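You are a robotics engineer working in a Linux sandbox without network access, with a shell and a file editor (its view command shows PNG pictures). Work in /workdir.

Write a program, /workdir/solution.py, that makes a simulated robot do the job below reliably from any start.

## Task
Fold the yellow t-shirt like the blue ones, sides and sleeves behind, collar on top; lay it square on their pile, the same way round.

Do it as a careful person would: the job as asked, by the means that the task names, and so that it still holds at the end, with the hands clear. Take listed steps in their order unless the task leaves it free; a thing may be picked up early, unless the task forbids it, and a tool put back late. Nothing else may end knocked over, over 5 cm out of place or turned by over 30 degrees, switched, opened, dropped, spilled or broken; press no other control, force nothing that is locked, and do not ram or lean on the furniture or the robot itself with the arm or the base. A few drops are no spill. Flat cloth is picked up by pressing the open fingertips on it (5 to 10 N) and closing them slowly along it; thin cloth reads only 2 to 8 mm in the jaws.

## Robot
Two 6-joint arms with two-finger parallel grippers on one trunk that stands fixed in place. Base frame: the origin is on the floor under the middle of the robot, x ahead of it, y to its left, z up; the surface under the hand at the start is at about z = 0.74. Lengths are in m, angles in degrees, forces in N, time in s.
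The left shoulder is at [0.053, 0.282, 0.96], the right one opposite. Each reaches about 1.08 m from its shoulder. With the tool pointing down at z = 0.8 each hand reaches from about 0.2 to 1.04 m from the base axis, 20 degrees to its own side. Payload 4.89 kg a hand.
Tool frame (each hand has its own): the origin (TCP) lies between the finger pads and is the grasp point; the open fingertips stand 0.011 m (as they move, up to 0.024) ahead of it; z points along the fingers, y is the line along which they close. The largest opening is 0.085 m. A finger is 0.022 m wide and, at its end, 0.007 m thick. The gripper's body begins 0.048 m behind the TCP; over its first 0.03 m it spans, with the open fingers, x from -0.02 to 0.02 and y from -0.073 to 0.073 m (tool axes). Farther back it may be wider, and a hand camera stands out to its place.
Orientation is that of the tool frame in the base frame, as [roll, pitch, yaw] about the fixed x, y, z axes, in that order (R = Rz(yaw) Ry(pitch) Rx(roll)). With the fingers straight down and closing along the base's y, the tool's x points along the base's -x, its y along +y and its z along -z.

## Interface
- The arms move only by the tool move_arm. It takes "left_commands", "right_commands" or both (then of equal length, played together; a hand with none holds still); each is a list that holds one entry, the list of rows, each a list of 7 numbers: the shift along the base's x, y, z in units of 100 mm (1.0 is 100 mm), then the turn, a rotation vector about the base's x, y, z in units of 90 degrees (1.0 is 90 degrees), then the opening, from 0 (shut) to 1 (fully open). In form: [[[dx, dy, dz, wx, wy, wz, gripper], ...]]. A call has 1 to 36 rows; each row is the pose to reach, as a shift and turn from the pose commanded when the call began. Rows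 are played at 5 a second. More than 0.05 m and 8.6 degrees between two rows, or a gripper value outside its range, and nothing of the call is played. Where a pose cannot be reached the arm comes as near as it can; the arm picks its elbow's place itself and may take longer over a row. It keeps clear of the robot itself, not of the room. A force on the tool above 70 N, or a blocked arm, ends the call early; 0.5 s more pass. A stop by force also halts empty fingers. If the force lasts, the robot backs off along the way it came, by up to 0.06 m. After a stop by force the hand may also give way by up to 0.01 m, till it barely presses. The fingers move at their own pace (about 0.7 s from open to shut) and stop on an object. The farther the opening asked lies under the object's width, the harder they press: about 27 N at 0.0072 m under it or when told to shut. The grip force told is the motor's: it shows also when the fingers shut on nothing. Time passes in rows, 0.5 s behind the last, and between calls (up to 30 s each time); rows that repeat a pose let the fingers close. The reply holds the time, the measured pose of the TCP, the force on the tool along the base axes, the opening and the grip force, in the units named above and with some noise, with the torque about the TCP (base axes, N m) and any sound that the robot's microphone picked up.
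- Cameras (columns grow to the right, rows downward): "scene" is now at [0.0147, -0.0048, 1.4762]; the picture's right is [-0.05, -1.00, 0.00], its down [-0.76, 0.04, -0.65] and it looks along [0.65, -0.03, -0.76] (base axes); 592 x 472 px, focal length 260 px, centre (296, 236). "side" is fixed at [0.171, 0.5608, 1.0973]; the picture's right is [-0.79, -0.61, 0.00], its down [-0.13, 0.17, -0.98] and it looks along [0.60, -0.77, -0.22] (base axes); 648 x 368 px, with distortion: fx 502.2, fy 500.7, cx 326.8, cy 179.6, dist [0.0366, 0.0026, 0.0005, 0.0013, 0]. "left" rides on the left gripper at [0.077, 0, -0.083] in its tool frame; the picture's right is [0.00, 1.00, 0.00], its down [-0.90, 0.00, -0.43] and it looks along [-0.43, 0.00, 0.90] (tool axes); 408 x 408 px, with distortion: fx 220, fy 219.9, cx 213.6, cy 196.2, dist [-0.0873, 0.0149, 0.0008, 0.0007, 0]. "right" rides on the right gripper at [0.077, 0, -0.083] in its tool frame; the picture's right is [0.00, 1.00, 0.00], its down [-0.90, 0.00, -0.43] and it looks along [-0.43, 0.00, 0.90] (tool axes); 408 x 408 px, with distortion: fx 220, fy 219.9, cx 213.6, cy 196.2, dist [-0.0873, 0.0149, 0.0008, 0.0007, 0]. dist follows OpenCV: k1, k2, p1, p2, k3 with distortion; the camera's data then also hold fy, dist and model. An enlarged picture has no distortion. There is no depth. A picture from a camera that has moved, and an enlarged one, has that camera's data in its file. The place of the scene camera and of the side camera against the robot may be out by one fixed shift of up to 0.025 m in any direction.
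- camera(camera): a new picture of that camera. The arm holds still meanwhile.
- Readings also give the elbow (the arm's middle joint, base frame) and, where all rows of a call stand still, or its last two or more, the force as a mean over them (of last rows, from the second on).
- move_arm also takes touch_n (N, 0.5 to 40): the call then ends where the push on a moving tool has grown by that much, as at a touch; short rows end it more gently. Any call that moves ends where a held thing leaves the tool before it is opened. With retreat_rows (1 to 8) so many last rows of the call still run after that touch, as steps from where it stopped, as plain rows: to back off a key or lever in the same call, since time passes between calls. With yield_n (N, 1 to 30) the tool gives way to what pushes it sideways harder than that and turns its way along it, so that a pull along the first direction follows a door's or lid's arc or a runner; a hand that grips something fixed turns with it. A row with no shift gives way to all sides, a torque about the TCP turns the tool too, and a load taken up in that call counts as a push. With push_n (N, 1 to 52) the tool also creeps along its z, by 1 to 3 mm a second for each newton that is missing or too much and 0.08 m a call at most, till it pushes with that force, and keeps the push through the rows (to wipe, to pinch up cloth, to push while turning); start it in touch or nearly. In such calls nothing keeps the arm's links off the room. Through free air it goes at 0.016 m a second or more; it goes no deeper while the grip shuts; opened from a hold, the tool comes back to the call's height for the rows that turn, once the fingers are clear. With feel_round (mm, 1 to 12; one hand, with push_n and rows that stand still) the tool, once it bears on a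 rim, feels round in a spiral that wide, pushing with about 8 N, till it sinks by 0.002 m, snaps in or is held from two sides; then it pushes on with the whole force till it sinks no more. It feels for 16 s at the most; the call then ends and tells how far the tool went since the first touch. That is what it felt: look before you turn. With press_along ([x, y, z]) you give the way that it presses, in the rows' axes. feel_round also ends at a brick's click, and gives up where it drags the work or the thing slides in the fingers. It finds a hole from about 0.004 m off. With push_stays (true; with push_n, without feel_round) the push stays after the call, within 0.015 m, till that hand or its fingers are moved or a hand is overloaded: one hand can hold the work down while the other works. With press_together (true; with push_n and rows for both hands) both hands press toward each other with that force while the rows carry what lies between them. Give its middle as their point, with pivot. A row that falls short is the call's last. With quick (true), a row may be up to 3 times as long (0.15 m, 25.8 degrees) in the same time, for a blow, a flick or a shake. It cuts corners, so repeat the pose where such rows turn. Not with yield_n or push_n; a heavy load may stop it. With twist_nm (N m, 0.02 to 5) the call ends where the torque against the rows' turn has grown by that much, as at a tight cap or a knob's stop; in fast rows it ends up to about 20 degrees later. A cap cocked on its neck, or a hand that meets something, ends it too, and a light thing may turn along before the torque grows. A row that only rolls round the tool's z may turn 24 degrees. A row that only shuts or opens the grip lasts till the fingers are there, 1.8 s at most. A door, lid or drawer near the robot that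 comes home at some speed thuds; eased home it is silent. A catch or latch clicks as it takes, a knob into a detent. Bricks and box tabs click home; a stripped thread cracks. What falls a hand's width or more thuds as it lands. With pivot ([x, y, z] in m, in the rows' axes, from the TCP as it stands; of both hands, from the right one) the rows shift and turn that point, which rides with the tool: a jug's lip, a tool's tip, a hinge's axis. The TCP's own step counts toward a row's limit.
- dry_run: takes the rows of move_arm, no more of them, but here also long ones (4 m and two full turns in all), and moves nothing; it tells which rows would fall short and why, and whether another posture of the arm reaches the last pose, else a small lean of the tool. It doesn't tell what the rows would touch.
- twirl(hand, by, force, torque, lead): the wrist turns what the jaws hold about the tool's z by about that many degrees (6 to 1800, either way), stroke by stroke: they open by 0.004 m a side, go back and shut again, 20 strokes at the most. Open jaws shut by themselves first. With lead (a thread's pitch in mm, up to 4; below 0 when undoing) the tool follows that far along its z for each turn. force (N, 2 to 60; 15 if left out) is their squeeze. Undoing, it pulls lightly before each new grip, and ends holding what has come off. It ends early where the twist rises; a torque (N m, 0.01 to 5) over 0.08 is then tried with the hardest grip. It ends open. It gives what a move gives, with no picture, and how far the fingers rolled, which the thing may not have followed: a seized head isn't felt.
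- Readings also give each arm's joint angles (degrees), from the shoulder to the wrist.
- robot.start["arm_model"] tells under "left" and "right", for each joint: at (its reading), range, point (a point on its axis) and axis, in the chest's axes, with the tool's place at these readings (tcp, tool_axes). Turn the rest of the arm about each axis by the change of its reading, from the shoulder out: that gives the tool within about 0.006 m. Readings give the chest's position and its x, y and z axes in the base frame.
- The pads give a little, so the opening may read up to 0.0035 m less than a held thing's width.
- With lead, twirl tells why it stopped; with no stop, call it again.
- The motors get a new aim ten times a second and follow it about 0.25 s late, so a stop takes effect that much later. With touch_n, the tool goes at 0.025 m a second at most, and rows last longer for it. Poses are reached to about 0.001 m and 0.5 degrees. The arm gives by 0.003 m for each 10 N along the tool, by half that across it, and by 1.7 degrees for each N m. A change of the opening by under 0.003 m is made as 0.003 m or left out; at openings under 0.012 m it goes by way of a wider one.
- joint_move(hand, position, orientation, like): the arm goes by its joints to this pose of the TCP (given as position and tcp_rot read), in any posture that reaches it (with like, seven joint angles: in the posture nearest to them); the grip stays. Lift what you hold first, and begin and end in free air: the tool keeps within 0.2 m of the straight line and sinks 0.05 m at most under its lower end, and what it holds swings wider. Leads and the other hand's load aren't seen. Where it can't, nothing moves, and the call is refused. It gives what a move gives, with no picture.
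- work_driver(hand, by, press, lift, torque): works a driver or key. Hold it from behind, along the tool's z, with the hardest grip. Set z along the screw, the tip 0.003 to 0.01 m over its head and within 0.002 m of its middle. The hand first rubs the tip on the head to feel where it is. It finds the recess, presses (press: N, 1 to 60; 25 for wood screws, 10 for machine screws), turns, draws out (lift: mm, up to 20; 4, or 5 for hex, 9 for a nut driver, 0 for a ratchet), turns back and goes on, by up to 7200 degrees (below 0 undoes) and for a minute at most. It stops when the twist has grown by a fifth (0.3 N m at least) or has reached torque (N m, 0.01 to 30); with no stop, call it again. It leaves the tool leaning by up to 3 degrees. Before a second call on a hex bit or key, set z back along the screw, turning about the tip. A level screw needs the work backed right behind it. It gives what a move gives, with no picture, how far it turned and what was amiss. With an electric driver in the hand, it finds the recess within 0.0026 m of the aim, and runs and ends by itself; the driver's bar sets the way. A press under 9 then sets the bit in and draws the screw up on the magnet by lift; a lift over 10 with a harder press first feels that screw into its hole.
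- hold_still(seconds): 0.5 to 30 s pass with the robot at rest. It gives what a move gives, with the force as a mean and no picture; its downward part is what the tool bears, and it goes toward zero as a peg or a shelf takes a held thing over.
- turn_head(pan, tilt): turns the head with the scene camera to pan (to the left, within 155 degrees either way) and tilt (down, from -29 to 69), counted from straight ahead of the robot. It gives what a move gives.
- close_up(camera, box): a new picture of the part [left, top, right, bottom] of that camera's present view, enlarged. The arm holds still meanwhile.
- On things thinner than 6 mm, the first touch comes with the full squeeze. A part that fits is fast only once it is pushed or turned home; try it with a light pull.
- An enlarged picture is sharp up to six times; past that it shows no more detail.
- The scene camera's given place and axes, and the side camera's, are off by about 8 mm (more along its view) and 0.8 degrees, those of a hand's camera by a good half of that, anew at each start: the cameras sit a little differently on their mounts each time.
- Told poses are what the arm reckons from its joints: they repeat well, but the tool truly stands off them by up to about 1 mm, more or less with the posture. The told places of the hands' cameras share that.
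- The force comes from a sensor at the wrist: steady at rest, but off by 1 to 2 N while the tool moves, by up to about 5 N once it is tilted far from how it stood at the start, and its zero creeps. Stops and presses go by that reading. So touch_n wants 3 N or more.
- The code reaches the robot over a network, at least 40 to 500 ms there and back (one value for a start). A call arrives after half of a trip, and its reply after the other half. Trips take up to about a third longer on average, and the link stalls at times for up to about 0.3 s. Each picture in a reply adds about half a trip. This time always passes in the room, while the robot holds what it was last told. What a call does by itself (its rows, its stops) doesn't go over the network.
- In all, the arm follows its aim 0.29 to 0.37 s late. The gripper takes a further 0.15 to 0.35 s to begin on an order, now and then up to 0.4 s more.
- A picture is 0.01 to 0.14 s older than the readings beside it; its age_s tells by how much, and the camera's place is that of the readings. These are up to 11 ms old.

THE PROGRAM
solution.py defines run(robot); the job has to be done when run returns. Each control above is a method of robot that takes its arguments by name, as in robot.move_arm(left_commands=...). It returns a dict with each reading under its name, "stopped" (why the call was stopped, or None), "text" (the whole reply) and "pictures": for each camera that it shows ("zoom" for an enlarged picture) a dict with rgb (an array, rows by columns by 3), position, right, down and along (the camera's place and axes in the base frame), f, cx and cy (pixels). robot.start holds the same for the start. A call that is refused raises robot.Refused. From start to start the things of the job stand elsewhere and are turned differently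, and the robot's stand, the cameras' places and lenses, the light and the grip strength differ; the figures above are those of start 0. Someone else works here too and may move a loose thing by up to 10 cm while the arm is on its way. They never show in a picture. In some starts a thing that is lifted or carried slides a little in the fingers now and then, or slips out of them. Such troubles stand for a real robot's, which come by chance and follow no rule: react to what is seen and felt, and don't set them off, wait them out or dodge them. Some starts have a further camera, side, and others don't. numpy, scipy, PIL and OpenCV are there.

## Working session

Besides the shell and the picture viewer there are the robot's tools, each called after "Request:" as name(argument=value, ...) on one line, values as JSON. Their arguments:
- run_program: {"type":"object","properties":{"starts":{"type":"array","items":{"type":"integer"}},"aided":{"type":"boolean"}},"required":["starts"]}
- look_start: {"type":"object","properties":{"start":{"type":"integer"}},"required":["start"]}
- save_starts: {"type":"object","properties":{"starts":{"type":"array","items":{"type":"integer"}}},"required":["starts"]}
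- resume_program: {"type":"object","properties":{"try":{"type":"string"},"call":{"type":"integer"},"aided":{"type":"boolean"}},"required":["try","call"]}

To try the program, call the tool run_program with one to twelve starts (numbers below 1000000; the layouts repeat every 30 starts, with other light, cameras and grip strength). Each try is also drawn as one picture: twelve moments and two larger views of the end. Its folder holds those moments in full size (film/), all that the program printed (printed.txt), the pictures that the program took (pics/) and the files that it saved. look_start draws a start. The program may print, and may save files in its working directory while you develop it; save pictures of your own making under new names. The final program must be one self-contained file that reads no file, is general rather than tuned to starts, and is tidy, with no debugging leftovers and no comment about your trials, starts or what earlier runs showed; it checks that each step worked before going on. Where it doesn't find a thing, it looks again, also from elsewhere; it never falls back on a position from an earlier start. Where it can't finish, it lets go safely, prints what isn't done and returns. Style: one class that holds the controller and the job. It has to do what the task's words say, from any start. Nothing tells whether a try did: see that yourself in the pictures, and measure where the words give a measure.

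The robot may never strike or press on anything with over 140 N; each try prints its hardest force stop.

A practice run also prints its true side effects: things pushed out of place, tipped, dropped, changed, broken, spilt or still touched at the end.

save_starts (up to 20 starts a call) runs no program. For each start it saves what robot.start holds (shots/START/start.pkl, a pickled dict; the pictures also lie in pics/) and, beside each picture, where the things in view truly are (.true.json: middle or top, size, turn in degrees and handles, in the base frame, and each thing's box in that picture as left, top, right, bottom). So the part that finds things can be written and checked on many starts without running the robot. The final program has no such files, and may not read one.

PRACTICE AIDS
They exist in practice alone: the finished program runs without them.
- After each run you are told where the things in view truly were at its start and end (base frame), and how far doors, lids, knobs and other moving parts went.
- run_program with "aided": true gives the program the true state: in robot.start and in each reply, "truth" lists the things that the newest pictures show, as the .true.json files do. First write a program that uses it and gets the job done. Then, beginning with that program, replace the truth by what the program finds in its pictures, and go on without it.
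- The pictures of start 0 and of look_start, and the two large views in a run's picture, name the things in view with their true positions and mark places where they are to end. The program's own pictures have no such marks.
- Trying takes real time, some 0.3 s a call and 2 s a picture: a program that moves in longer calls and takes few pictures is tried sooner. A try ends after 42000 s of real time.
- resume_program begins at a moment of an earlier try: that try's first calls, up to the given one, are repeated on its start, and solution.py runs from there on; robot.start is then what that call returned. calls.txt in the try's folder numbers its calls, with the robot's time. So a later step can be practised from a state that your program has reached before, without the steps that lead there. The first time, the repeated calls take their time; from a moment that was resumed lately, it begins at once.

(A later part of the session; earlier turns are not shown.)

View /workdir/dev/m.png

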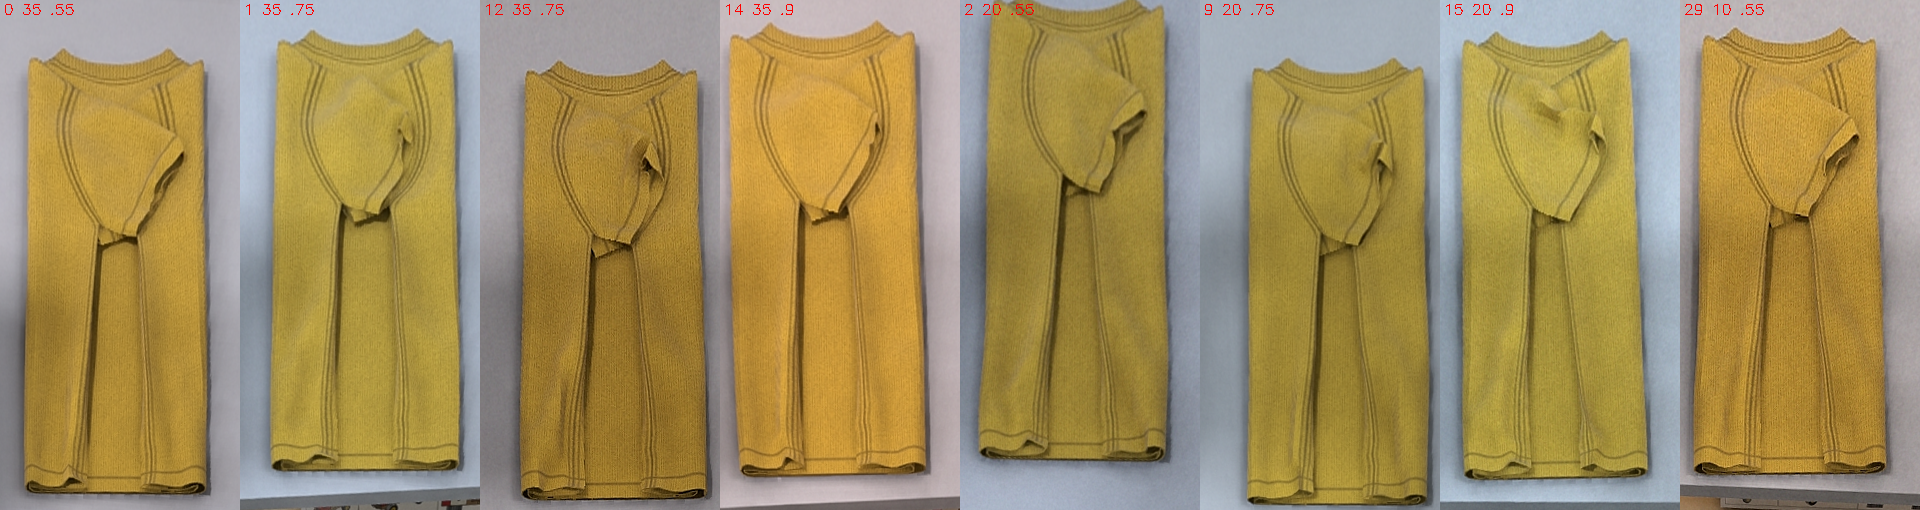

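```bash
cd /workdir; ls; ls dev; ls runs; cat dev/lib.py; cat dev/kin_inline.py
```

```text
dev
pics
runs
shots
solution.py
start0
all.png
e1.py
e2.py
e3.py
e4.py
e5.py
e6.py
fake.py
kin.py
kin_inline.py
lay.py
lib.py
look2.py
m.png
mont.py
pic.py
prim.py
sheet.py
sum.py
t3.py
002_start1
004_start0
005_start0
006_start17
006_start19
006_start22
006_start9
007_start0
007_start1
007_start10
007_start17
007_start2
007_start22
007_start3
007_start4
007_start5
007_start7
007_start8
007_start9
008_start0
009_start0
010_start0
010_start1
010_start11
010_start12
010_start14
010_start15
010_start2
010_start22
010_start29
010_start3
010_start8
010_start9
import numpy as np, cv2, time
from scipy.spatial.transform import Rotation as Rot
DOWN=np.diag([-1.,1.,-1.])
def rz(a): return Rot.from_euler('z',a,degrees=True).as_matrix()
def rx(a): return Rot.from_euler('x',a,degrees=True).as_matrix()
def ry(a): return Rot.from_euler('y',a,degrees=True).as_matrix()
def rv(v,a): v=np.array(v,float); return Rot.from_rotvec(v/np.linalg.norm(v)*np.radians(a)).as_matrix()
def V(*a): return np.array(a,float)
def project(pic,P):
    d=np.asarray(P,float)-pic['position']
    x,y,z=d@pic['right'],d@pic['down'],d@pic['along']
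    x,y=x/z,y/z
    if 'dist' in pic:
        k1,k2,p1,p2,k3=pic['dist'];r2=x*x+y*y;s=1+k1*r2+k2*r2*r2+k3*r2**3
        x,y=x*s+2*p1*x*y+p2*(r2+2*x*x),y*s+p1*(r2+2*y*y)+2*p2*x*y
    return np.stack([pic['f']*x+pic['cx'],pic.get('fy',pic['f'])*y+pic['cy']],-1)
def log(*a):
    with open('log.txt','a') as f: print(*a,file=f)
class Bot:
    def __init__(s,robot):
        s.r=robot; s.last=robot.start; s.cams=dict(robot.start.get('pictures',{}))
        s.g={h:min(1,s.last[h+'_grip_width']/0.085) if s.last[h+'_grip_force']<3 else 0. for h in('left','right')}
        s.n=0; s.t0=time.time()
    def pos(s,h): return np.array(s.last[h+'_position'])
    def rot(s,h): return Rot.from_euler('xyz',s.last[h+'_tcp_rot'],degrees=True).as_matrix()
    def say(s,tag=''):
        l=s.last
        print(tag,'t=%.1f'%l['time_s'],*[f"{h[0]}:{l[h+'_position']} F{l[h+'_ft_force']} w{l[h+'_grip_width']} g{l[h+'_grip_force']}" for h in('left','right')],l['stopped'] or '')
    def play(s,paths,**kw):
        n=max(len(p) for p in paths.values())
        for i in range(0,n,36):
            cmd={}
            for h,path in paths.items():
                p0,R0=s.pos(h),s.rot(h)
                path=path+[path[-1]]*(n-len(path))
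                cmd[h+'_commands']=[[[*((p-p0)*10).tolist(),*(Rot.from_matrix(R@R0.T).as_rotvec()/(np.pi/2)).tolist(),float(g)] for p,R,g in path[i:i+36]]]
                s.g[h]=path[i:i+36][-1][2]
            s.last=s.r.move_arm(**cmd,**kw)
            short=[k+str(v) for k,v in s.last.items() if 'reach' in k]
            if short: log('SHORT',short); print('SHORT',s.last['time_s'],short[0][-90:])
            if s.last['stopped'] or short: break
        return s.last
    def rows(s,paths):
        n=max(len(p) for p in paths.values()); cmd={}
        for h,path in paths.items():
            p0,R0=s.pos(h),s.rot(h); path=path+[path[-1]]*(n-len(path))
            cmd[h+'_commands']=[[[*((p-p0)*10).tolist(),*(Rot.from_matrix(R@R0.T).as_rotvec()/(np.pi/2)).tolist(),float(g)] for p,R,g in path]]
        return cmd
    def dry(s,paths):
        r=s.r.dry_run(**s.rows(paths)); return r['text']
    def go(s,left=None,right=None,step=0.04,turn=7.5,n=1,**kw):
        T={h:t for h,t in(('left',left),('right',right)) if t is not None}
        S={}
        for h,t in T.items():
            p,R,g=(list(t)+[None,None])[:3]
            p0,R0=s.pos(h),s.rot(h)
            p=p0 if p is None else np.array(p,float); R=R0 if R is None else R; g=s.g[h] if g is None else g
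            w=Rot.from_matrix(R@R0.T).as_rotvec()
            n=max(n,int(np.ceil(np.linalg.norm(p-p0)/step)),int(np.ceil(np.degrees(np.linalg.norm(w))/turn)))
            S[h]=(p0,R0,s.g[h],p,w,g)
        return s.play({h:[(p0+(p-p0)*i/n,Rot.from_rotvec(w*i/n).as_matrix()@R0,g0+(g-g0)*i/n) for i in range(1,n+1)] for h,(p0,R0,g0,p,w,g) in S.items()},**kw)
    def zoom(s,cam,P,size,name=None):
        if cam in('left','right') or cam not in s.cams: s.cams[cam]=s.r.camera(camera=cam)['pictures'][cam]
        pic=s.cams[cam]; H,W=pic['rgb'].shape[:2]
        u,v=project(pic,P); z=(np.asarray(P)-pic['position'])@pic['along']
        w=min(W,size*pic['f']/z)/2; h=w*H/W
        u=np.clip(u,w,W-w);v=np.clip(v,h,H-h)
        r=s.r.close_up(camera=cam,box=[int(u-w),int(v-h),int(u+w),int(v+h)])
        return r['pictures']['zoom']
    def shirt(s):
        t=[x for x in s.last['truth'] if 'yellow' in x['name']][0] if isinstance(s.last['truth'],list) else [x for x in s.last['truth']['things'] if 'yellow' in x['name']][0]
        return t
def frame(b):
    t=b.shirt(); c=np.array(t['own_corners']); o=(c[0]+c[1])/2; a=np.array(t['neck'])-o
    yaw=np.degrees(np.arctan2(a[1],a[0])); o[2]=0.74
    return o,yaw
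TIP=0.024
def tcp(p,R): return np.array(p)-TIP*R[:,2]
def sayt(b,tag):
    l=b.last
    log(tag,'t=%.1f wall=%.0f'%(l['time_s'],time.time()-b.t0),*[f"{h[0]}:z{l[h+'_position'][2]} F{l[h+'_ft_force'][2]} w{l[h+'_grip_width']}" for h in('left','right')],(l['stopped'] or '')[:90])
from scipy.optimize import least_squares
class Kin:
    def __init__(s,M): s.M=M
    def fk(s,h,q):
        m=s.M[h];R=np.eye(3);t=np.zeros(3)
        for i in (0,1,3,4,5,6):
            a=np.array(m['axis'][i]);p=np.array(m['point'][i])
            Ri=rv(a,q[i]-m['at'][i]); t=t+R@(p-Ri@p); R=R@Ri
        return R@np.array(m['tcp'])+t+V(0,0,.96),R@np.array(m['tool_axes']).T
    def slack(s,h,p,R):
        m=s.M[h];P=np.array(m['point'])+V(0,0,.96);tcp0=np.array(m['tcp'])+V(0,0,.96)
        w=p-R[:,2]*(P[5][2]-tcp0[2]); d=w[:2]-P[0][:2]
        a2=np.array(m['axis'][1]); off=(P[5]-P[0])@a2
        r=np.linalg.norm(d); az=np.arctan2(d[1],d[0])-np.arcsin(off/r)
        e=V(np.cos(az),np.sin(az),0); n=V(-e[1],e[0],0)
        k=np.cross(R[:,2],n); k/=np.linalg.norm(k)
        q=w-k*0.1-P[0]; q=V(q@e,q[2],0)
        return 0.817-np.linalg.norm(q)
```

```bash
cd /workdir; cat dev/prim.py; cat dev/e6.py; cat dev/lay.py
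```

```text
UP=V(0,0,1); HS=(('left',1),('right',-1))
def edge_pose(E,n,inset,w,lean,cam):
    x=np.cross(UP,n); x=x if x@cam>0 else -x
    R=np.column_stack([x,np.cross(-UP,x),-UP])
    return E+n*(w/2-inset),rv(np.cross(UP,n),lean)@R
def scoop(b,G,w,z=0.003,force=7):
    g=w/0.085
    b.go(**{h:(tcp(p+UP*0.06,R),R,g) for h,(p,R,n) in G.items()},step=0.048,turn=8.4); sayt(b,'above')
    b.go(**{h:(tcp(p+UP*z,R),R) for h,(p,R,n) in G.items()},n=3)
    for i in range(4):
        b.go(**{h:(None,) for h in G},n=3,push_n=force); sayt(b,'push')
        if min(b.last[h+'_ft_force'][2] for h in G)>2: break
    ws=list(np.arange(w-0.006,0.011,-0.006))+[0,0]
    b.play({h:[(b.pos(h)-n*(w-max(x,0.004))/2,R,x/0.085) for x in ws] for h,(p,R,n) in G.items()},push_n=force); sayt(b,'closed')
def turned(R0,n,ax,th,phi): return rv(ax,th)@rv(np.cross(n,UP),-phi)@R0
def arc(P0,R0,n,A,m,N,tilt,hk,zend,extra=0.004,drag=0,pitch=0):
    ax=np.cross(m,UP); r=(P0-A)@m; out=[]
    for i in range(1,N+1):
        t=i/N; th=np.pi*t; late=max(0,(t-0.3)/0.7)
        R=ry(-pitch*late)@turned(R0,n,ax,180*t,180*t-tilt*late)
        out.append((tcp(P0+m*(r*(np.cos(th)-1)+extra*t+drag*min(1,t/0.35))+UP*(hk*r*np.sin(th)+zend*t),R),R,0))
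    return out
def tip(b,h): return b.pos(h)+TIP*b.rot(h)[:,2]
def free_path(p,R,g=0.3,ease=0.3):
    w=np.cross(R[:,2],-UP); out=[(p,R,g),(p,R,g)]; T=p+TIP*R[:,2]
    for d,k in((0.012,0),(0.035,0.5),(0.065,1)):
        Q=Rot.from_rotvec(w*k*ease).as_matrix()@R
        out.append((tcp(T-R[:,2]*min(d,0.02)*0.6+UP*d*0.8,Q),Q,g))
    return out
def let_go(b,hs,g=0.3):
    b.play({h:free_path(b.pos(h),b.rot(h),g) for h in hs}); sayt(b,'free')
def ok(b,P):
    P={h:q[:2]+q[2:-1][::1 if len(q)<=36 else 2]+q[-1:] for h,q in P.items()}
    t=b.dry(P)
    if 'every row is in reach' not in t: log('dry',t[-200:])
    return 'every row is in reach' in t
def side_plan(b,K,o,yaw,sd,cuff,tilt):
    F=rz(yaw); W=lambda u,v,z=0:o+F@V(u,sd*v,z)
    m=F@V(0,sd,0); A=W(0,0.096)
    far,near=('right','left') if sd<0 else ('left','right')
    G={near:(*edge_pose(W(0.027,0.1665),m,0.025,0.04,3,V(-1,0,0)),m),far:(*edge_pose(W(0.247+cuff*0.093,0.203+cuff*0.052),m,0.025,0.04,3,V(-1,0,0)),m)}
    C=sorted(((d,p) for d in np.arange(0,0.13,0.01) for p in(0,8,16)),key=lambda c:c[0]/0.01+c[1]/8)
    for drag,pitch in C:
        P={h:arc(p-n*0.018+UP*0.002,R0,n,A,m,14,tilt,0.8,0.012,drag=drag,pitch=pitch) for h,(p,R0,n) in G.items()}
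        P={h:[(tcp(G[h][0]+UP*z,G[h][1]),G[h][1],0) for z in(0.06,0)]+q+free_path(*q[-1][:2]) for h,q in P.items()}
        if min(K.slack(h,p,R) for h in P for p,R,_ in P[h][-7:])>0.008 and ok(b,P): break
    log('side',sd,'drag',drag,'pitch',pitch)
    return G,A,m,drag,pitch
def half_plan(b,K,o,yaw,splay=0,tilt=30):
    F=rz(yaw); u,v=F[:,0],F[:,1]
    G={h:(*edge_pose(o+v*s*0.066,-u,0.025,0.04,4,v*s),-u) for h,s in HS}
    for drag in np.arange(0,0.3,0.01):
        A=o+u*(0.212-drag)
        P={h:half_path(p+u*0.018+UP*0.002,R,u,A,drag,tilt) for h,(p,R,n) in G.items()}
        P={h:[(tcp(G[h][0]+UP*z,G[h][1]),G[h][1],0) for z in(0.06,0)]+q+free_path(*q[-1][:2]) for h,q in P.items()}
        if min(K.slack(h,p,R) for h in P for p,R,_ in P[h])>0.012 and ok(b,P): break
    log('half drag',drag)
    return G,A,drag,P
def half_path(P0,R,u,A,drag,tilt):
    k=int(np.ceil(drag/0.03))
    return [(tcp(P0-u*drag*i/k+UP*0.015*min(i,2)/2,R),R,0) for i in range(1,k+1)]+arc(P0-u*drag,R,-u,A,-u,18,tilt,0.7,0.022)
def carry_grips(E,a,beta,inset,w,lean,half=0.095):
    v=np.cross(UP,a); G={}
    for (h,s),be in zip(HS,beta):
        n=np.cos(np.radians(be))*a+s*np.sin(np.radians(be))*v
        off={0:0.025,30:0.015,45:0.008,60:0.003,90:0}[be]; back={0:0,30:0.003,45:0.008,60:0.015,90:0.025}[be]
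        G[h]=(*edge_pose(E+v*s*(half-off)-a*back,n,inset,w,lean,v*s-a*0.5),n)
    return G
def carry_path(K,T,G,E,a,N0,pu,tilt=(40,35),L=0.225,over=0.02):
    """T: tips now; E, a: middle of the fold and its outward direction; N0, pu: middle of the pile's near top edge and its axis"""
    v=np.cross(UP,a); ax=np.cross(a,UP); turn=np.degrees(np.arctan2(np.cross(a,pu)[2],a@pu))
    back=np.mean([(E-T[h])@a for h in T]); l=L-back
    M0=np.mean([T[h] for h in T],0); side={h:(T[h]-E)@v for h in T}; fore={h:(T[h]-M0)@a for h in T}
    M0=M0-v*((M0-E)@v)
    top=N0[2]+l+0.025; M1=M0-a*l*0.7; M1[2]=top
    S=N0+pu*(0.229+over); S[2]=top
    keys=[(M0+(M1-M0)*V(t**1.5,t**1.5,t),90*t,0) for t in np.linspace(0,1,13)[1:]]
    n=int(np.ceil(np.linalg.norm(S-M1)/0.03))+2
    keys+=[(M1+(S-M1)*(1-np.cos(np.pi*t))/2*0.5+(S-M1)*t*0.5,90,t) for t in np.linspace(0,1,n+1)[1:]]
    k1=len(keys)
    S2=S-UP*0.05-pu*0.005; end=N0+pu*back+UP*0.012
    keys+=[(S+(S2-S)*t,90,1) for t in(0.5,1)]
    keys+=[(S2+(end-S2)*V(t,t,t**1.15),90+90*t,1) for t in np.linspace(0,1,15)[1:]]
    P={}
    for (h,s),tl in zip(HS,tilt):
        p,R0,nn=G[h]
        for gam in range(0,80,5):
            path=[]
            for M,th,t in keys:
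                Z=rz(turn*t); late=max(0,th-90)/90
                phi=th-(gam*t*(1-late)+tl*late)
                R=Z@turned(R0,nn,ax,th,phi)
                path.append((tcp(M+Z@(v*side[h]+rv(ax,th)@a*fore[h]),R),R,0))
            sl=min(K.slack(h,p,R) for p,R,_ in path)
            if sl>0.01: break
        P[h]=path; log(h,'gam',gam,'slack %.3f'%sl)
    return P,12,k1
def park(b,y):
    b.go(left=(V(0.55,y+0.3,0.92),DOWN),right=(V(0.55,y-0.3,0.92),DOWN),step=0.048,turn=8.4)
def snap(b,name,cam,P,size):
    try:
        z=b.zoom(cam,P,size); cv2.imwrite(f'v_{name}_{cam}.png',z['rgb'][:,:,::-1])
        import json; json.dump({k:(v.tolist() if hasattr(v,'tolist') else v) for k,v in z.items() if k!='rgb'},open(f'v_{name}_{cam}.json','w'))
    except Exception as e: log('snap',name,e)
def both(b,name,P,size): snap(b,name,'scene',P,size); snap(b,name,'side',P,size)
def truth(b):
    r=b.r.camera(camera='scene'); T=r['truth']; T=T if isinstance(T,list) else T['things']
    y=[x for x in T if 'yellow' in x['name']][0]; log(y); b.last['truth']=T
    return y,T
def side_fold(b,K,o,yaw,sd,cuff,tilt):
    G,A,m,drag,pitch=side_plan(b,K,o,yaw,sd,cuff,tilt)
    scoop(b,G,0.04)
    P={h:arc(tip(b,h),R,n,A,m,14,tilt,0.8,0.012 if sd<0 else 0.015,drag=drag,pitch=pitch) for h,(p,R,n) in G.items()}
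    b.play({h:q+[q[-1]]+free_path(*q[-1][:2]) for h,q in P.items()}); sayt(b,'over')
def packet(b,guess):
    t,T=truth(b); cs=np.array(t['corners']); cs[:,2]=0.74; neck=np.array(t['neck']); neck[2]=0.74
    o=np.argsort(-cs@guess); E=cs[o[:2]].mean(0); e=cs[o[0]]-cs[o[1]]; a=np.cross(e,UP); a/=np.linalg.norm(a); a*=np.sign(a@guess)
    log('packet L %.3f W %.3f'%((E-neck)@a,np.linalg.norm(e)),a)
    return E,a,T
def run(robot):
    b=Bot(robot); K=Kin(robot.start['arm_model']); o,yaw=frame(b)
    s=int(np.argmin([np.linalg.norm(V(*l[0])-o) for l in LAY])); var=VAR[s]; log(var); print(var)
    tilt,cuff,turn,beta=var
    side_fold(b,K,o,yaw,-1,cuff,tilt)
    park(b,o[1]); snap(b,'1','scene',o+V(0.22,0,0),0.65)
    t,_=truth(b); cs=np.array(t['own_corners']); c0=cs[np.argmax(cs[:2,1])]
    a=np.array(t['neck'])-c0; yaw=np.degrees(np.arctan2(a[1],a[0])+np.arctan2(0.1665,0.4345)); o=c0-rz(yaw)@V(0,0.1665,0);o[2]=0.74
    side_fold(b,K,o,yaw,1,cuff,tilt)
    park(b,o[1]); both(b,'2',o+V(0.22,0,0),0.65); truth(b)
    o,yaw=frame(b); u=rz(yaw)[:,0]
    G,A,drag,_=half_plan(b,K,o,yaw)
    scoop(b,G,0.04,z=0.006)
    P={h:half_path(tip(b,h),G[h][1],u,A,drag,30) for h in G}
    b.play({h:q+[q[-1]]+free_path(*q[-1][:2]) for h,q in P.items()}); sayt(b,'halved')
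    park(b,o[1]); both(b,'3',A+u*0.11,0.42)
    E,a,T=packet(b,-u); C=E-a*0.11; v=np.cross(UP,a); kind,force=turn; h='right'
    if kind in'uv':
        R=np.column_stack([v,a,-UP]) if kind=='u' else np.column_stack([a,-v,-UP])
        if kind=='u': R=np.column_stack([-v,-a,-UP])
        P0=C+a*(0.02 if kind=='u' else 0); piv=C; drift=0*a
    else:
        R=np.column_stack([a,-v,-UP]); P0=E-a*0.022; piv=C-a*0.02
    if np.linalg.det(R)<0: R[:,1]*=-1
    b.go(right=(P0+UP*0.07,R,1),step=0.048,turn=8.4); b.go(right=(P0+UP*0.03,),n=2)
    for i in range(4):
        b.go(right=(None,),n=4,push_n=force); sayt(b,'press')
        if b.last['right_ft_force'][2]>force*0.5: break
    p=b.pos(h); path=[(piv+rz(180*i/22)@(p-piv),rz(180*i/22)@R,1) for i in range(1,23)]
    b.play({h:path[:11]},push_n=force); log(b.last['right_ft_force'],b.last['right_moment']); both(b,'4',C,0.42)
    z=b.pos(h)[2]; b.play({h:[(V(p[0],p[1],z),R,g) for p,R,g in path[11:]]},push_n=force); sayt(b,'turned')
    b.go(right=(b.pos(h)+UP*0.08,),n=3)
    b.go(right=(V(0.6,C[1]-0.25,0.9),rz(90)@DOWN),step=0.048,turn=8.4); both(b,'5',C,0.42)
    E,a,T=packet(b,-a)
    pile=max([x for x in T+list(robot.start['truth']) if 'blue' in x['name']],key=lambda x:x['centre'][2]+0.001*(x in T))
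    pu=rz(pile['yaw']+90)[:,0]; N0=np.array(pile['centre'])-pu*0.1145; N0[2]=0.782
    G=carry_grips(E,a,beta,0.03,0.055,8)
    for tl in(35,25,15,5):
        P,k0,k1=carry_path(K,{h:p-n*0.025+UP*0.004 for h,(p,R,n) in G.items()},G,E,a,N0,pu,(40,tl))
        if ok(b,{h:[(tcp(G[h][0]+UP*z,G[h][1]),G[h][1],0) for z in(0.06,0)]+q+free_path(*q[-1][:2]) for h,q in P.items()}): break
    log('tl',tl)
    scoop(b,G,0.055,z=0.014); both(b,'6',E,0.35)
    P,k0,k1=carry_path(K,{h:tip(b,h) for h in G},G,E,a,N0,pu,(40,tl))
    b.play({h:q[:k0] for h,q in P.items()}); sayt(b,'lifted'); both(b,'7',(tip(b,'left')+tip(b,'right'))/2-UP*0.1,0.5)
    b.play({h:q[k0:k1+7] for h,q in P.items()}); sayt(b,'landing'); both(b,'8',N0+pu*0.15+UP*0.05,0.5)
    b.play({h:q[k1+7:] for h,q in P.items()}); sayt(b,'laid'); both(b,'9',N0+pu*0.11,0.42)
    let_go(b,G,0.4)
    b.go(left=(V(0.55,N0[1]+0.45,0.95),DOWN),right=(N0+pu*0.2+UP*0.25,DOWN,1),step=0.048,turn=8.4)
    both(b,'A',N0+pu*0.11,0.42); snap(b,'A','right',N0+pu*0.11,0.42); truth(b)
VAR={0:(35,.55,('u',5),(45,30)),1:(35,.75,('v',5),(45,0)),2:(20,.55,('u',10),(60,30)),3:(20,.75,('t',5),(0,0)),
     8:(35,.55,('t',8),(45,30)),9:(20,.75,('u',3),(45,30)),11:(10,.75,('v',10),(0,0)),12:(35,.75,('t',3),(30,30)),
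     14:(35,.9,('u',5),(0,0)),15:(20,.9,('v',3),(45,30)),22:(35,.55,('u',15),(60,30)),29:(10,.55,('t',5),(45,30))}
LAY=[([0.459, -0.031, 0.74], 1.1, [0.623, -0.402, 0.771], -90.0), ([0.417, -0.055, 0.74], -2.0, [0.599, -0.444, 0.771], -83.0), ([0.424, -0.061, 0.74], 1.9, [0.518, -0.435, 0.771], -90.0), ([0.466, 0.073, 0.74], 6.5, [0.591, -0.302, 0.771], -90.0), ([0.477, -0.084, 0.74], 0.8, [0.553, -0.51, 0.771], -90.0), ([0.488, 0.107, 0.74], -3.2, [0.539, -0.294, 0.771], -84.0), ([0.486, 0.086, 0.74], 4.9, [0.612, -0.283, 0.771], -80.0), ([0.473, 0.069, 0.74], -0.3, [0.705, -0.352, 0.771], -94.0), ([0.423, -0.048, 0.74], 0.9, [0.579, -0.456, 0.771], -88.0), ([0.374, -0.034, 0.74], -4.0, [0.507, -0.428, 0.771], -91.0), ([0.407, -0.13, 0.74], 6.5, [0.547, -0.491, 0.771], -83.0), ([0.439, 0.1, 0.74], 1.8, [0.595, -0.292, 0.771], -82.0), ([0.412, -0.007, 0.74], -1.0, [0.628, -0.397, 0.771], -95.0), ([0.481, -0.116, 0.74], 4.5, [0.585, -0.471, 0.771], -88.0), ([0.42, 0.002, 0.74], -1.6, [0.563, -0.36, 0.771], -89.0), ([0.417, -0.014, 0.74], 1.4, [0.611, -0.4, 0.771], -92.0), ([0.461, -0.006, 0.74], -0.7, [0.545, -0.353, 0.771], -94.0), ([0.382, -0.032, 0.74], -5.4, [0.5, -0.422, 0.771], -84.0), ([0.447, 0.049, 0.74], 0.3, [0.582, -0.336, 0.771], -88.0), ([0.37, -0.082, 0.74], 3.6, [0.646, -0.466, 0.771], -90.0), ([0.45, -0.092, 0.74], -4.4, [0.541, -0.473, 0.771], -91.0), ([0.457, -0.048, 0.74], 0.1, [0.562, -0.422, 0.771], -77.0), ([0.408, -0.035, 0.74], -0.6, [0.543, -0.438, 0.771], -88.0), ([0.464, -0.107, 0.74], 0.5, [0.56, -0.492, 0.771], -83.0), ([0.431, -0.047, 0.74], -4.4, [0.543, -0.452, 0.771], -95.0), ([0.417, -0.038, 0.74], -5.4, [0.604, -0.447, 0.771], -91.0), ([0.431, 0.002, 0.74], 0.9, [0.543, -0.388, 0.771], -87.0), ([0.462, 0.081, 0.74], 2.2, [0.674, -0.304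, 0.771], -92.0), ([0.442, -0.074, 0.74], -7.2, [0.497, -0.484, 0.771], -96.0), ([0.408, -0.03, 0.74], 2.2, [0.535, -0.366, 0.771], -90.0)]
```

View /workdir/start0/pics/000_scene.png

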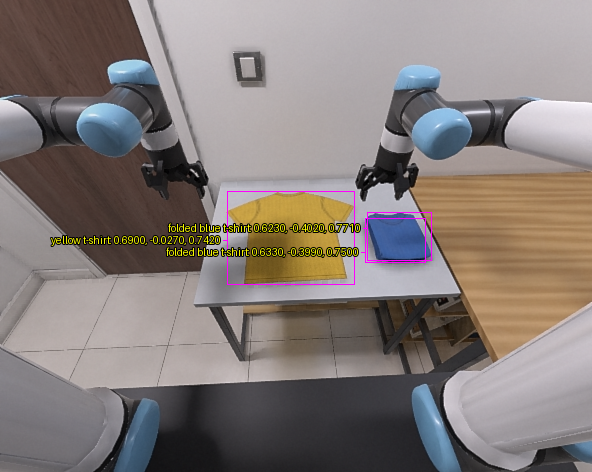

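```bash
cd /workdir; ls runs/010_start3 runs/010_start3/pics | head -120; cat dev/pic.py dev/sheet.py dev/mont.py dev/fake.py; cat runs/010_start3/log.txt | cut -c1-260
```

```text
runs/010_start3:
calls.txt
film
film.png
log.txt
pics
printed.txt
solution.py
v_1_scene.json
v_1_scene.png
v_2_scene.json
v_2_scene.png
v_2_side.json
v_2_side.png
v_3_scene.json
v_3_scene.png
v_3_side.json
v_3_side.png
v_4_scene.json
v_4_scene.png
v_4_side.json
v_4_side.png
v_5_scene.json
v_5_scene.png
v_5_side.json
v_5_side.png
v_6_scene.json
v_6_scene.png
v_6_side.json
v_6_side.png
v_7_scene.json
v_7_scene.png
v_7_side.json
v_7_side.png
v_8_scene.json
v_8_scene.png
v_8_side.json
v_8_side.png
v_9_scene.json
v_9_scene.png
v_9_side.json
v_9_side.png
v_A_right.json
v_A_right.png
v_A_scene.json
v_A_scene.png
v_A_side.json
v_A_side.png

runs/010_start3/pics:
000_left.json
000_left.png
000_right.json
000_right.png
000_scene.json
000_scene.png
000_side.json
000_side.png
010_zoom.json
010_zoom.png
011_scene.json
011_scene.png
021_zoom.json
021_zoom.png
022_zoom.json
022_zoom.png
023_scene.json
023_scene.png
033_zoom.json
033_zoom.png
034_zoom.json
034_zoom.png
035_scene.json
035_scene.png
044_zoom.json
044_zoom.png
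045_zoom.json
045_zoom.png
050_zoom.json
050_zoom.png
051_zoom.json
051_zoom.png
052_scene.json
052_scene.png
060_zoom.json
060_zoom.png
061_zoom.json
061_zoom.png
064_zoom.json
064_zoom.png
065_zoom.json
065_zoom.png
068_zoom.json
068_zoom.png
069_zoom.json
069_zoom.png
071_zoom.json
071_zoom.png
072_zoom.json
072_zoom.png
076_zoom.json
076_zoom.png
077_zoom.json
077_zoom.png
078_right.json
078_right.png
079_zoom.json
079_zoom.png
080_scene.json
080_scene.png
import json,cv2,numpy as np,sys
sys.path.insert(0,'/workdir/dev')
from lib import *
def load(f):
    d=json.load(open(f[:-4]+'.json')); d={k:(np.array(v) if isinstance(v,list) else v) for k,v in d.items()}
    d['rgb']=cv2.imread(f)[:,:,::-1].copy(); return d
def ortho(pic,z,x0=0.3,x1=1.1,y0=-0.65,y1=0.45,res=0.001,grid=True):
    X,Y=np.meshgrid(np.arange(x1,x0,-res),np.arange(y1,y0,-res),indexing='ij')
    uv=project(pic,np.stack([X,Y,np.full_like(X,z)],-1)).astype(np.float32)
    im=cv2.remap(pic['rgb'],uv[...,0],uv[...,1],cv2.INTER_LINEAR)[:,:,::-1].copy()
    if grid:
        ov=im.copy()
        for x in np.arange(np.ceil(x0/0.05)*0.05,x1,0.05):
            r=int(round((x1-x)/res)); cv2.line(ov,(0,r),(im.shape[1],r),(0,0,0),1); cv2.putText(im,'%.2f'%x,(0,r),0,0.4,(0,0,255));cv2.putText(ov,'%.2f'%x,(0,r),0,0.4,(0,0,255))
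        for y in np.arange(np.ceil(y0/0.05)*0.05,y1,0.05):
            c=int(round((y1-y)/res)); cv2.line(ov,(c,0),(c,im.shape[0]),(0,0,0),1); cv2.putText(im,'%.2f'%y,(c,12),0,0.4,(0,0,255));cv2.putText(ov,'%.2f'%y,(c,12),0,0.4,(0,0,255))
        im=cv2.addWeighted(im,0.7,ov,0.3,0)
    return im
import sys,glob,os;sys.path.insert(0,'/workdir/dev')
from pic import *
def sheet(run,names,starts,w,h,cols=None,out='dev/m.png'):
    ims=[]
    for s in starts:
        for n in names:
            f=glob.glob(f'/workdir/runs/{run}_start{s}/v_{n}.png')+glob.glob(f'/workdir/runs/{run}_start{s}/v_{n}.jpg'); c=np.zeros((h,w,3),np.uint8)
            if f:
                im=cv2.imread(f[0]); k=max(w/im.shape[1],h/im.shape[0])
                im=cv2.resize(im,(int(im.shape[1]*k+.999),int(im.shape[0]*k+.999)),interpolation=cv2.INTER_AREA)
                y,x=(im.shape[0]-h)//2,(im.shape[1]-w)//2; c=im[y:y+h,x:x+w].copy()
            cv2.putText(c,f'{s}:{n}',(3,14),0,0.5,(0,0,255),1); ims.append(c)
    cols=cols or len(names)
    while len(ims)%cols: ims.append(np.zeros((h,w,3),np.uint8))
    cv2.imwrite(out,np.vstack([np.hstack(ims[i:i+cols]) for i in range(0,len(ims),cols)]))
if __name__=='__main__':
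    run=sys.argv[1]; st=sys.argv[3].split(',') if sys.argv[3]!='all' else sorted((d.split('start')[-1] for d in glob.glob(f'/workdir/runs/{run}_start*')),key=int)
    sheet(run,sys.argv[2].split(','),st,*map(int,sys.argv[4:]))
import sys,cv2,numpy as np
def mont(files,out,cols=3,w=560,h=440):
    ims=[]
    for f in files:
        im=cv2.imread(f) if isinstance(f,str) else f
        s=min(w/im.shape[1],h/im.shape[0])
        im=cv2.resize(im,(int(im.shape[1]*s),int(im.shape[0]*s)),interpolation=cv2.INTER_AREA if s<1 else cv2.INTER_CUBIC)
        c=np.zeros((h,w,3),np.uint8);c[:im.shape[0],:im.shape[1]]=im
        if isinstance(f,str): cv2.putText(c,f.split('/')[-1][:-4],(4,16),0,0.5,(0,0,255),1)
        ims.append(c)
    while len(ims)%cols: ims.append(np.zeros((h,w,3),np.uint8))
    cv2.imwrite(out,np.vstack([np.hstack(ims[i:i+cols]) for i in range(0,len(ims),cols)]))
if __name__=='__main__':
    cols,w,h=map(int,sys.argv[1:4])
    mont(sys.argv[4:],'dev/m.png',cols,w,h)
"""kinematic stand-in that only checks row limits and code paths"""
import sys,pickle,json,os,numpy as np;sys.path.insert(0,'/workdir')
from scipy.spatial.transform import Rotation as Rot
class Fake:
    class Refused(Exception): pass
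    def __init__(s,n):
        s.start=pickle.load(open(f'/workdir/shots/{n}/start.pkl','rb'))
        s.start['truth']=json.load(open(f'/workdir/shots/{n}/pics/000_scene.true.json'))['things']
        s.st={k:v for k,v in s.start.items() if k!='pictures'}; s.rows=0; s.calls=0
    def move_arm(s,**kw):
        s.st=dict(s.st); s.calls+=1
        for h in('left','right'):
            if h+'_commands' in kw:
                r=np.array(kw[h+'_commands'][0]); assert len(r)<=36; n=len(r)
                q=np.vstack([np.zeros(7),r]); d=np.linalg.norm(np.diff(q[:,:3],axis=0),axis=1).max()*0.1
                R=Rot.from_rotvec(q[:,3:6]*np.pi/2); a=np.degrees((R[1:]*R[:-1].inv()).magnitude()).max()
                if d>0.05 or a>8.6:
                    import traceback; print('LIMIT',h,round(d,3),round(a,1),traceback.extract_stack()[-3][1:3])
                s.st[h+'_position']=(np.array(s.st[h+'_position'])+r[-1,:3]*0.1).tolist()
                s.st[h+'_tcp_rot']=(R[-1]*Rot.from_euler('xyz',s.st[h+'_tcp_rot'],degrees=True)).as_euler('xyz',degrees=True).tolist()
                s.st[h+'_ft_force']=[0,0,kw.get('push_n',0)]; s.st[h+'_grip_width']=max(0.003,r[-1,6]*0.085)
        s.rows+=n; s.st['time_s']+=n*0.2+1
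        return s.st
    def dry_run(s,**kw):
        for v in kw.values(): assert len(v[0])<=36
        return {'text':'every row is in reach'}
    def camera(s,camera): return {**s.st,'pictures':{camera:s.start['pictures'][camera]}}
    def close_up(s,camera,box): return {**s.st,'pictures':{'zoom':s.start['pictures'][camera]}}
if __name__=='__main__':
    import solution; os.makedirs('/tmp/f',exist_ok=True); os.chdir('/tmp/f')
    for n in sys.argv[1:]:
        f=Fake(int(n)); solution.run(f); print(n,f.rows,f.calls,f.st['time_s'])
(20, 0.75, ('t', 5), (0, 0))
side -1 drag 0.0 pitch 16
above t=2.9 wall=9 l:z0.8238 F-0.2 w0.04 r:z0.8241 F0.1 w0.0397 
push t=5.8 wall=117 l:z0.7637 F10.8 w0.0406 r:z0.7639 F8.1 w0.04 
closed t=8.4 wall=303 l:z0.7663 F7.1 w0.0019 r:z0.7659 F6.0 w0.0032 
over t=13.7 wall=631 l:z0.8367 F0.2 w0.0253 r:z0.8368 F-0.6 w0.0253 
{'name': 'yellow t-shirt', 'centre': [0.69, 0.13, 0.744], 'corners': [[0.446, 0.235, 0.742], [0.478, -0.02, 0.758], [0.9, 0.039, 0.743], [0.78, 0.361, 0.742]], 'top_z': 0.765, 'own_corners': [[0.475, 0.023, 0.757], [0.446, 0.235, 0.742], [0.78, 0.361, 0.742], 
side 1 drag 0.0 pitch 0
above t=20.6 wall=653 l:z0.824 F-0.1 w0.04 r:z0.8239 F-0.5 w0.0403 
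push t=23.5 wall=737 l:z0.7638 F8.4 w0.0403 r:z0.7635 F9.2 w0.0406 
closed t=25.5 wall=830 l:z0.766 F8.4 w0.0029 r:z0.7659 F5.8 w0.0026 
over t=30.8 wall=1090 l:z0.8407 F-0.1 w0.0256 r:z0.8414 F0.1 w0.0253 
{'name': 'yellow t-shirt', 'centre': [0.692, 0.1, 0.747], 'corners': [[0.455, 0.169, 0.754], [0.478, -0.021, 0.757], [0.9, 0.042, 0.744], [0.882, 0.205, 0.746]], 'top_z': 0.771, 'own_corners': [[0.475, 0.022, 0.757], [0.465, 0.118, 0.755], [0.796, 0.071, 0.771
half drag 0.17
above t=39.0 wall=1115 l:z0.8241 F0.2 w0.0397 r:z0.8238 F0.3 w0.0406 
push t=41.9 wall=1180 l:z0.7649 F5.3 w0.04 r:z0.7643 F5.8 w0.0406 
closed t=44.6 wall=1314 l:z0.7675 F8.0 w0.0035 r:z0.7678 F7.8 w0.0032 
halved t=52.2 wall=1618 l:z0.8488 F-0.7 w0.0256 r:z0.8483 F0.7 w0.0253 
{'name': 'yellow t-shirt', 'centre': [0.617, 0.086, 0.753], 'corners': [[0.511, 0.158, 0.753], [0.541, -0.015, 0.746], [0.732, 0.012, 0.743], [0.712, 0.193, 0.754]], 'top_z': 0.78, 'own_corners': [[0.739, 0.059, 0.745], [0.721, 0.15, 0.746], [0.638, 0.046, 0.7
packet L 0.203 W 0.176 [-0.98529524 -0.17086045  0.        ]
press t=63.5 wall=1745 l:z0.9194 F0.1 w0.0256 r:z0.7648 F1.4 w0.0848 
press t=65.2 wall=1811 l:z0.9194 F0.2 w0.0256 r:z0.762 F2.4 w0.0851 
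press t=66.8 wall=1889 l:z0.9194 F0.2 w0.0256 r:z0.7603 F4.1 w0.0851 
[-1.6, -0.2, 4.7] [-0.02, 0.02, -0.04]
turned t=73.6 wall=2225 l:z0.9194 F0.1 w0.0256 r:z0.7598 F4.8 w0.0858 
{'name': 'yellow t-shirt', 'centre': [0.696, 0.102, 0.751], 'corners': [[0.578, 0.174, 0.757], [0.601, -0.003, 0.76], [0.799, 0.026, 0.75], [0.776, 0.2, 0.746]], 'top_z': 0.779, 'own_corners': [[0.577, 0.137, 0.745], [0.591, 0.044, 0.747], [0.677, 0.142, 0.76]
packet L 0.203 W 0.176 [ 0.99137655  0.13104403 -0.        ]
left gam 30 slack 0.016
right gam 0 slack 0.046
tl 35
above t=82.7 wall=2292 l:z0.8232 F-1.0 w0.055 r:z0.8238 F-0.2 w0.0547 
push t=85.6 wall=2358 l:z0.7688 F-0.4 w0.055 r:z0.7699 F0.8 w0.0547 
push t=87.1 wall=2421 l:z0.7645 F7.5 w0.0557 r:z0.7649 F2.6 w0.0547 
closed t=90.3 wall=2627 l:z0.7718 F5.2 w0.0077 r:z0.7731 F9.9 w0.007 
left gam 30 slack 0.016
right gam 0 slack 0.046
lifted t=94.4 wall=2861 l:z1.0227 F-0.9 w0.007 r:z1.022 F-0.4 w0.007 
landing t=100.6 wall=3161 l:z0.9268 F-0.4 w0.007 r:z0.9286 F0.1 w0.0067 
laid t=103.9 wall=3362 l:z0.8153 F1.4 w0.007 r:z0.8164 F2.8 w0.0067 
free t=107.0 wall=3504 l:z0.8785 F0.1 w0.0339 r:z0.8796 F-0.2 w0.0339 
{'name': 'yellow t-shirt', 'centre': [0.582, -0.299, 0.794], 'corners': [[0.489, -0.215, 0.79], [0.494, -0.393, 0.794], [0.699, -0.375, 0.791], [0.682, -0.196, 0.797]], 'top_z': 0.814, 'own_corners': [[0.685, -0.218, 0.789], [0.675, -0.375, 0.787], [0.605, -0.
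```

```bash
cd /workdir; python3 dev/mont.py 6 300 240 $(for s in 0 1 2 3 4 5 6 7 8 9 10 11 12 13 14 15 16 17 18 19 20 21 22 23 24 25 26 27 28 29; do echo shots/$s/pics/000_scene.png; done); cp dev/m.png dev/all.png; python3 dev/mont.py 6 300 300 $(for s in 0 3 4 7 9 19 23 28 27; do echo shots/$s/pics/000_left.png shots/$s/pics/000_right.png; done)
```

```text
(no output)
```

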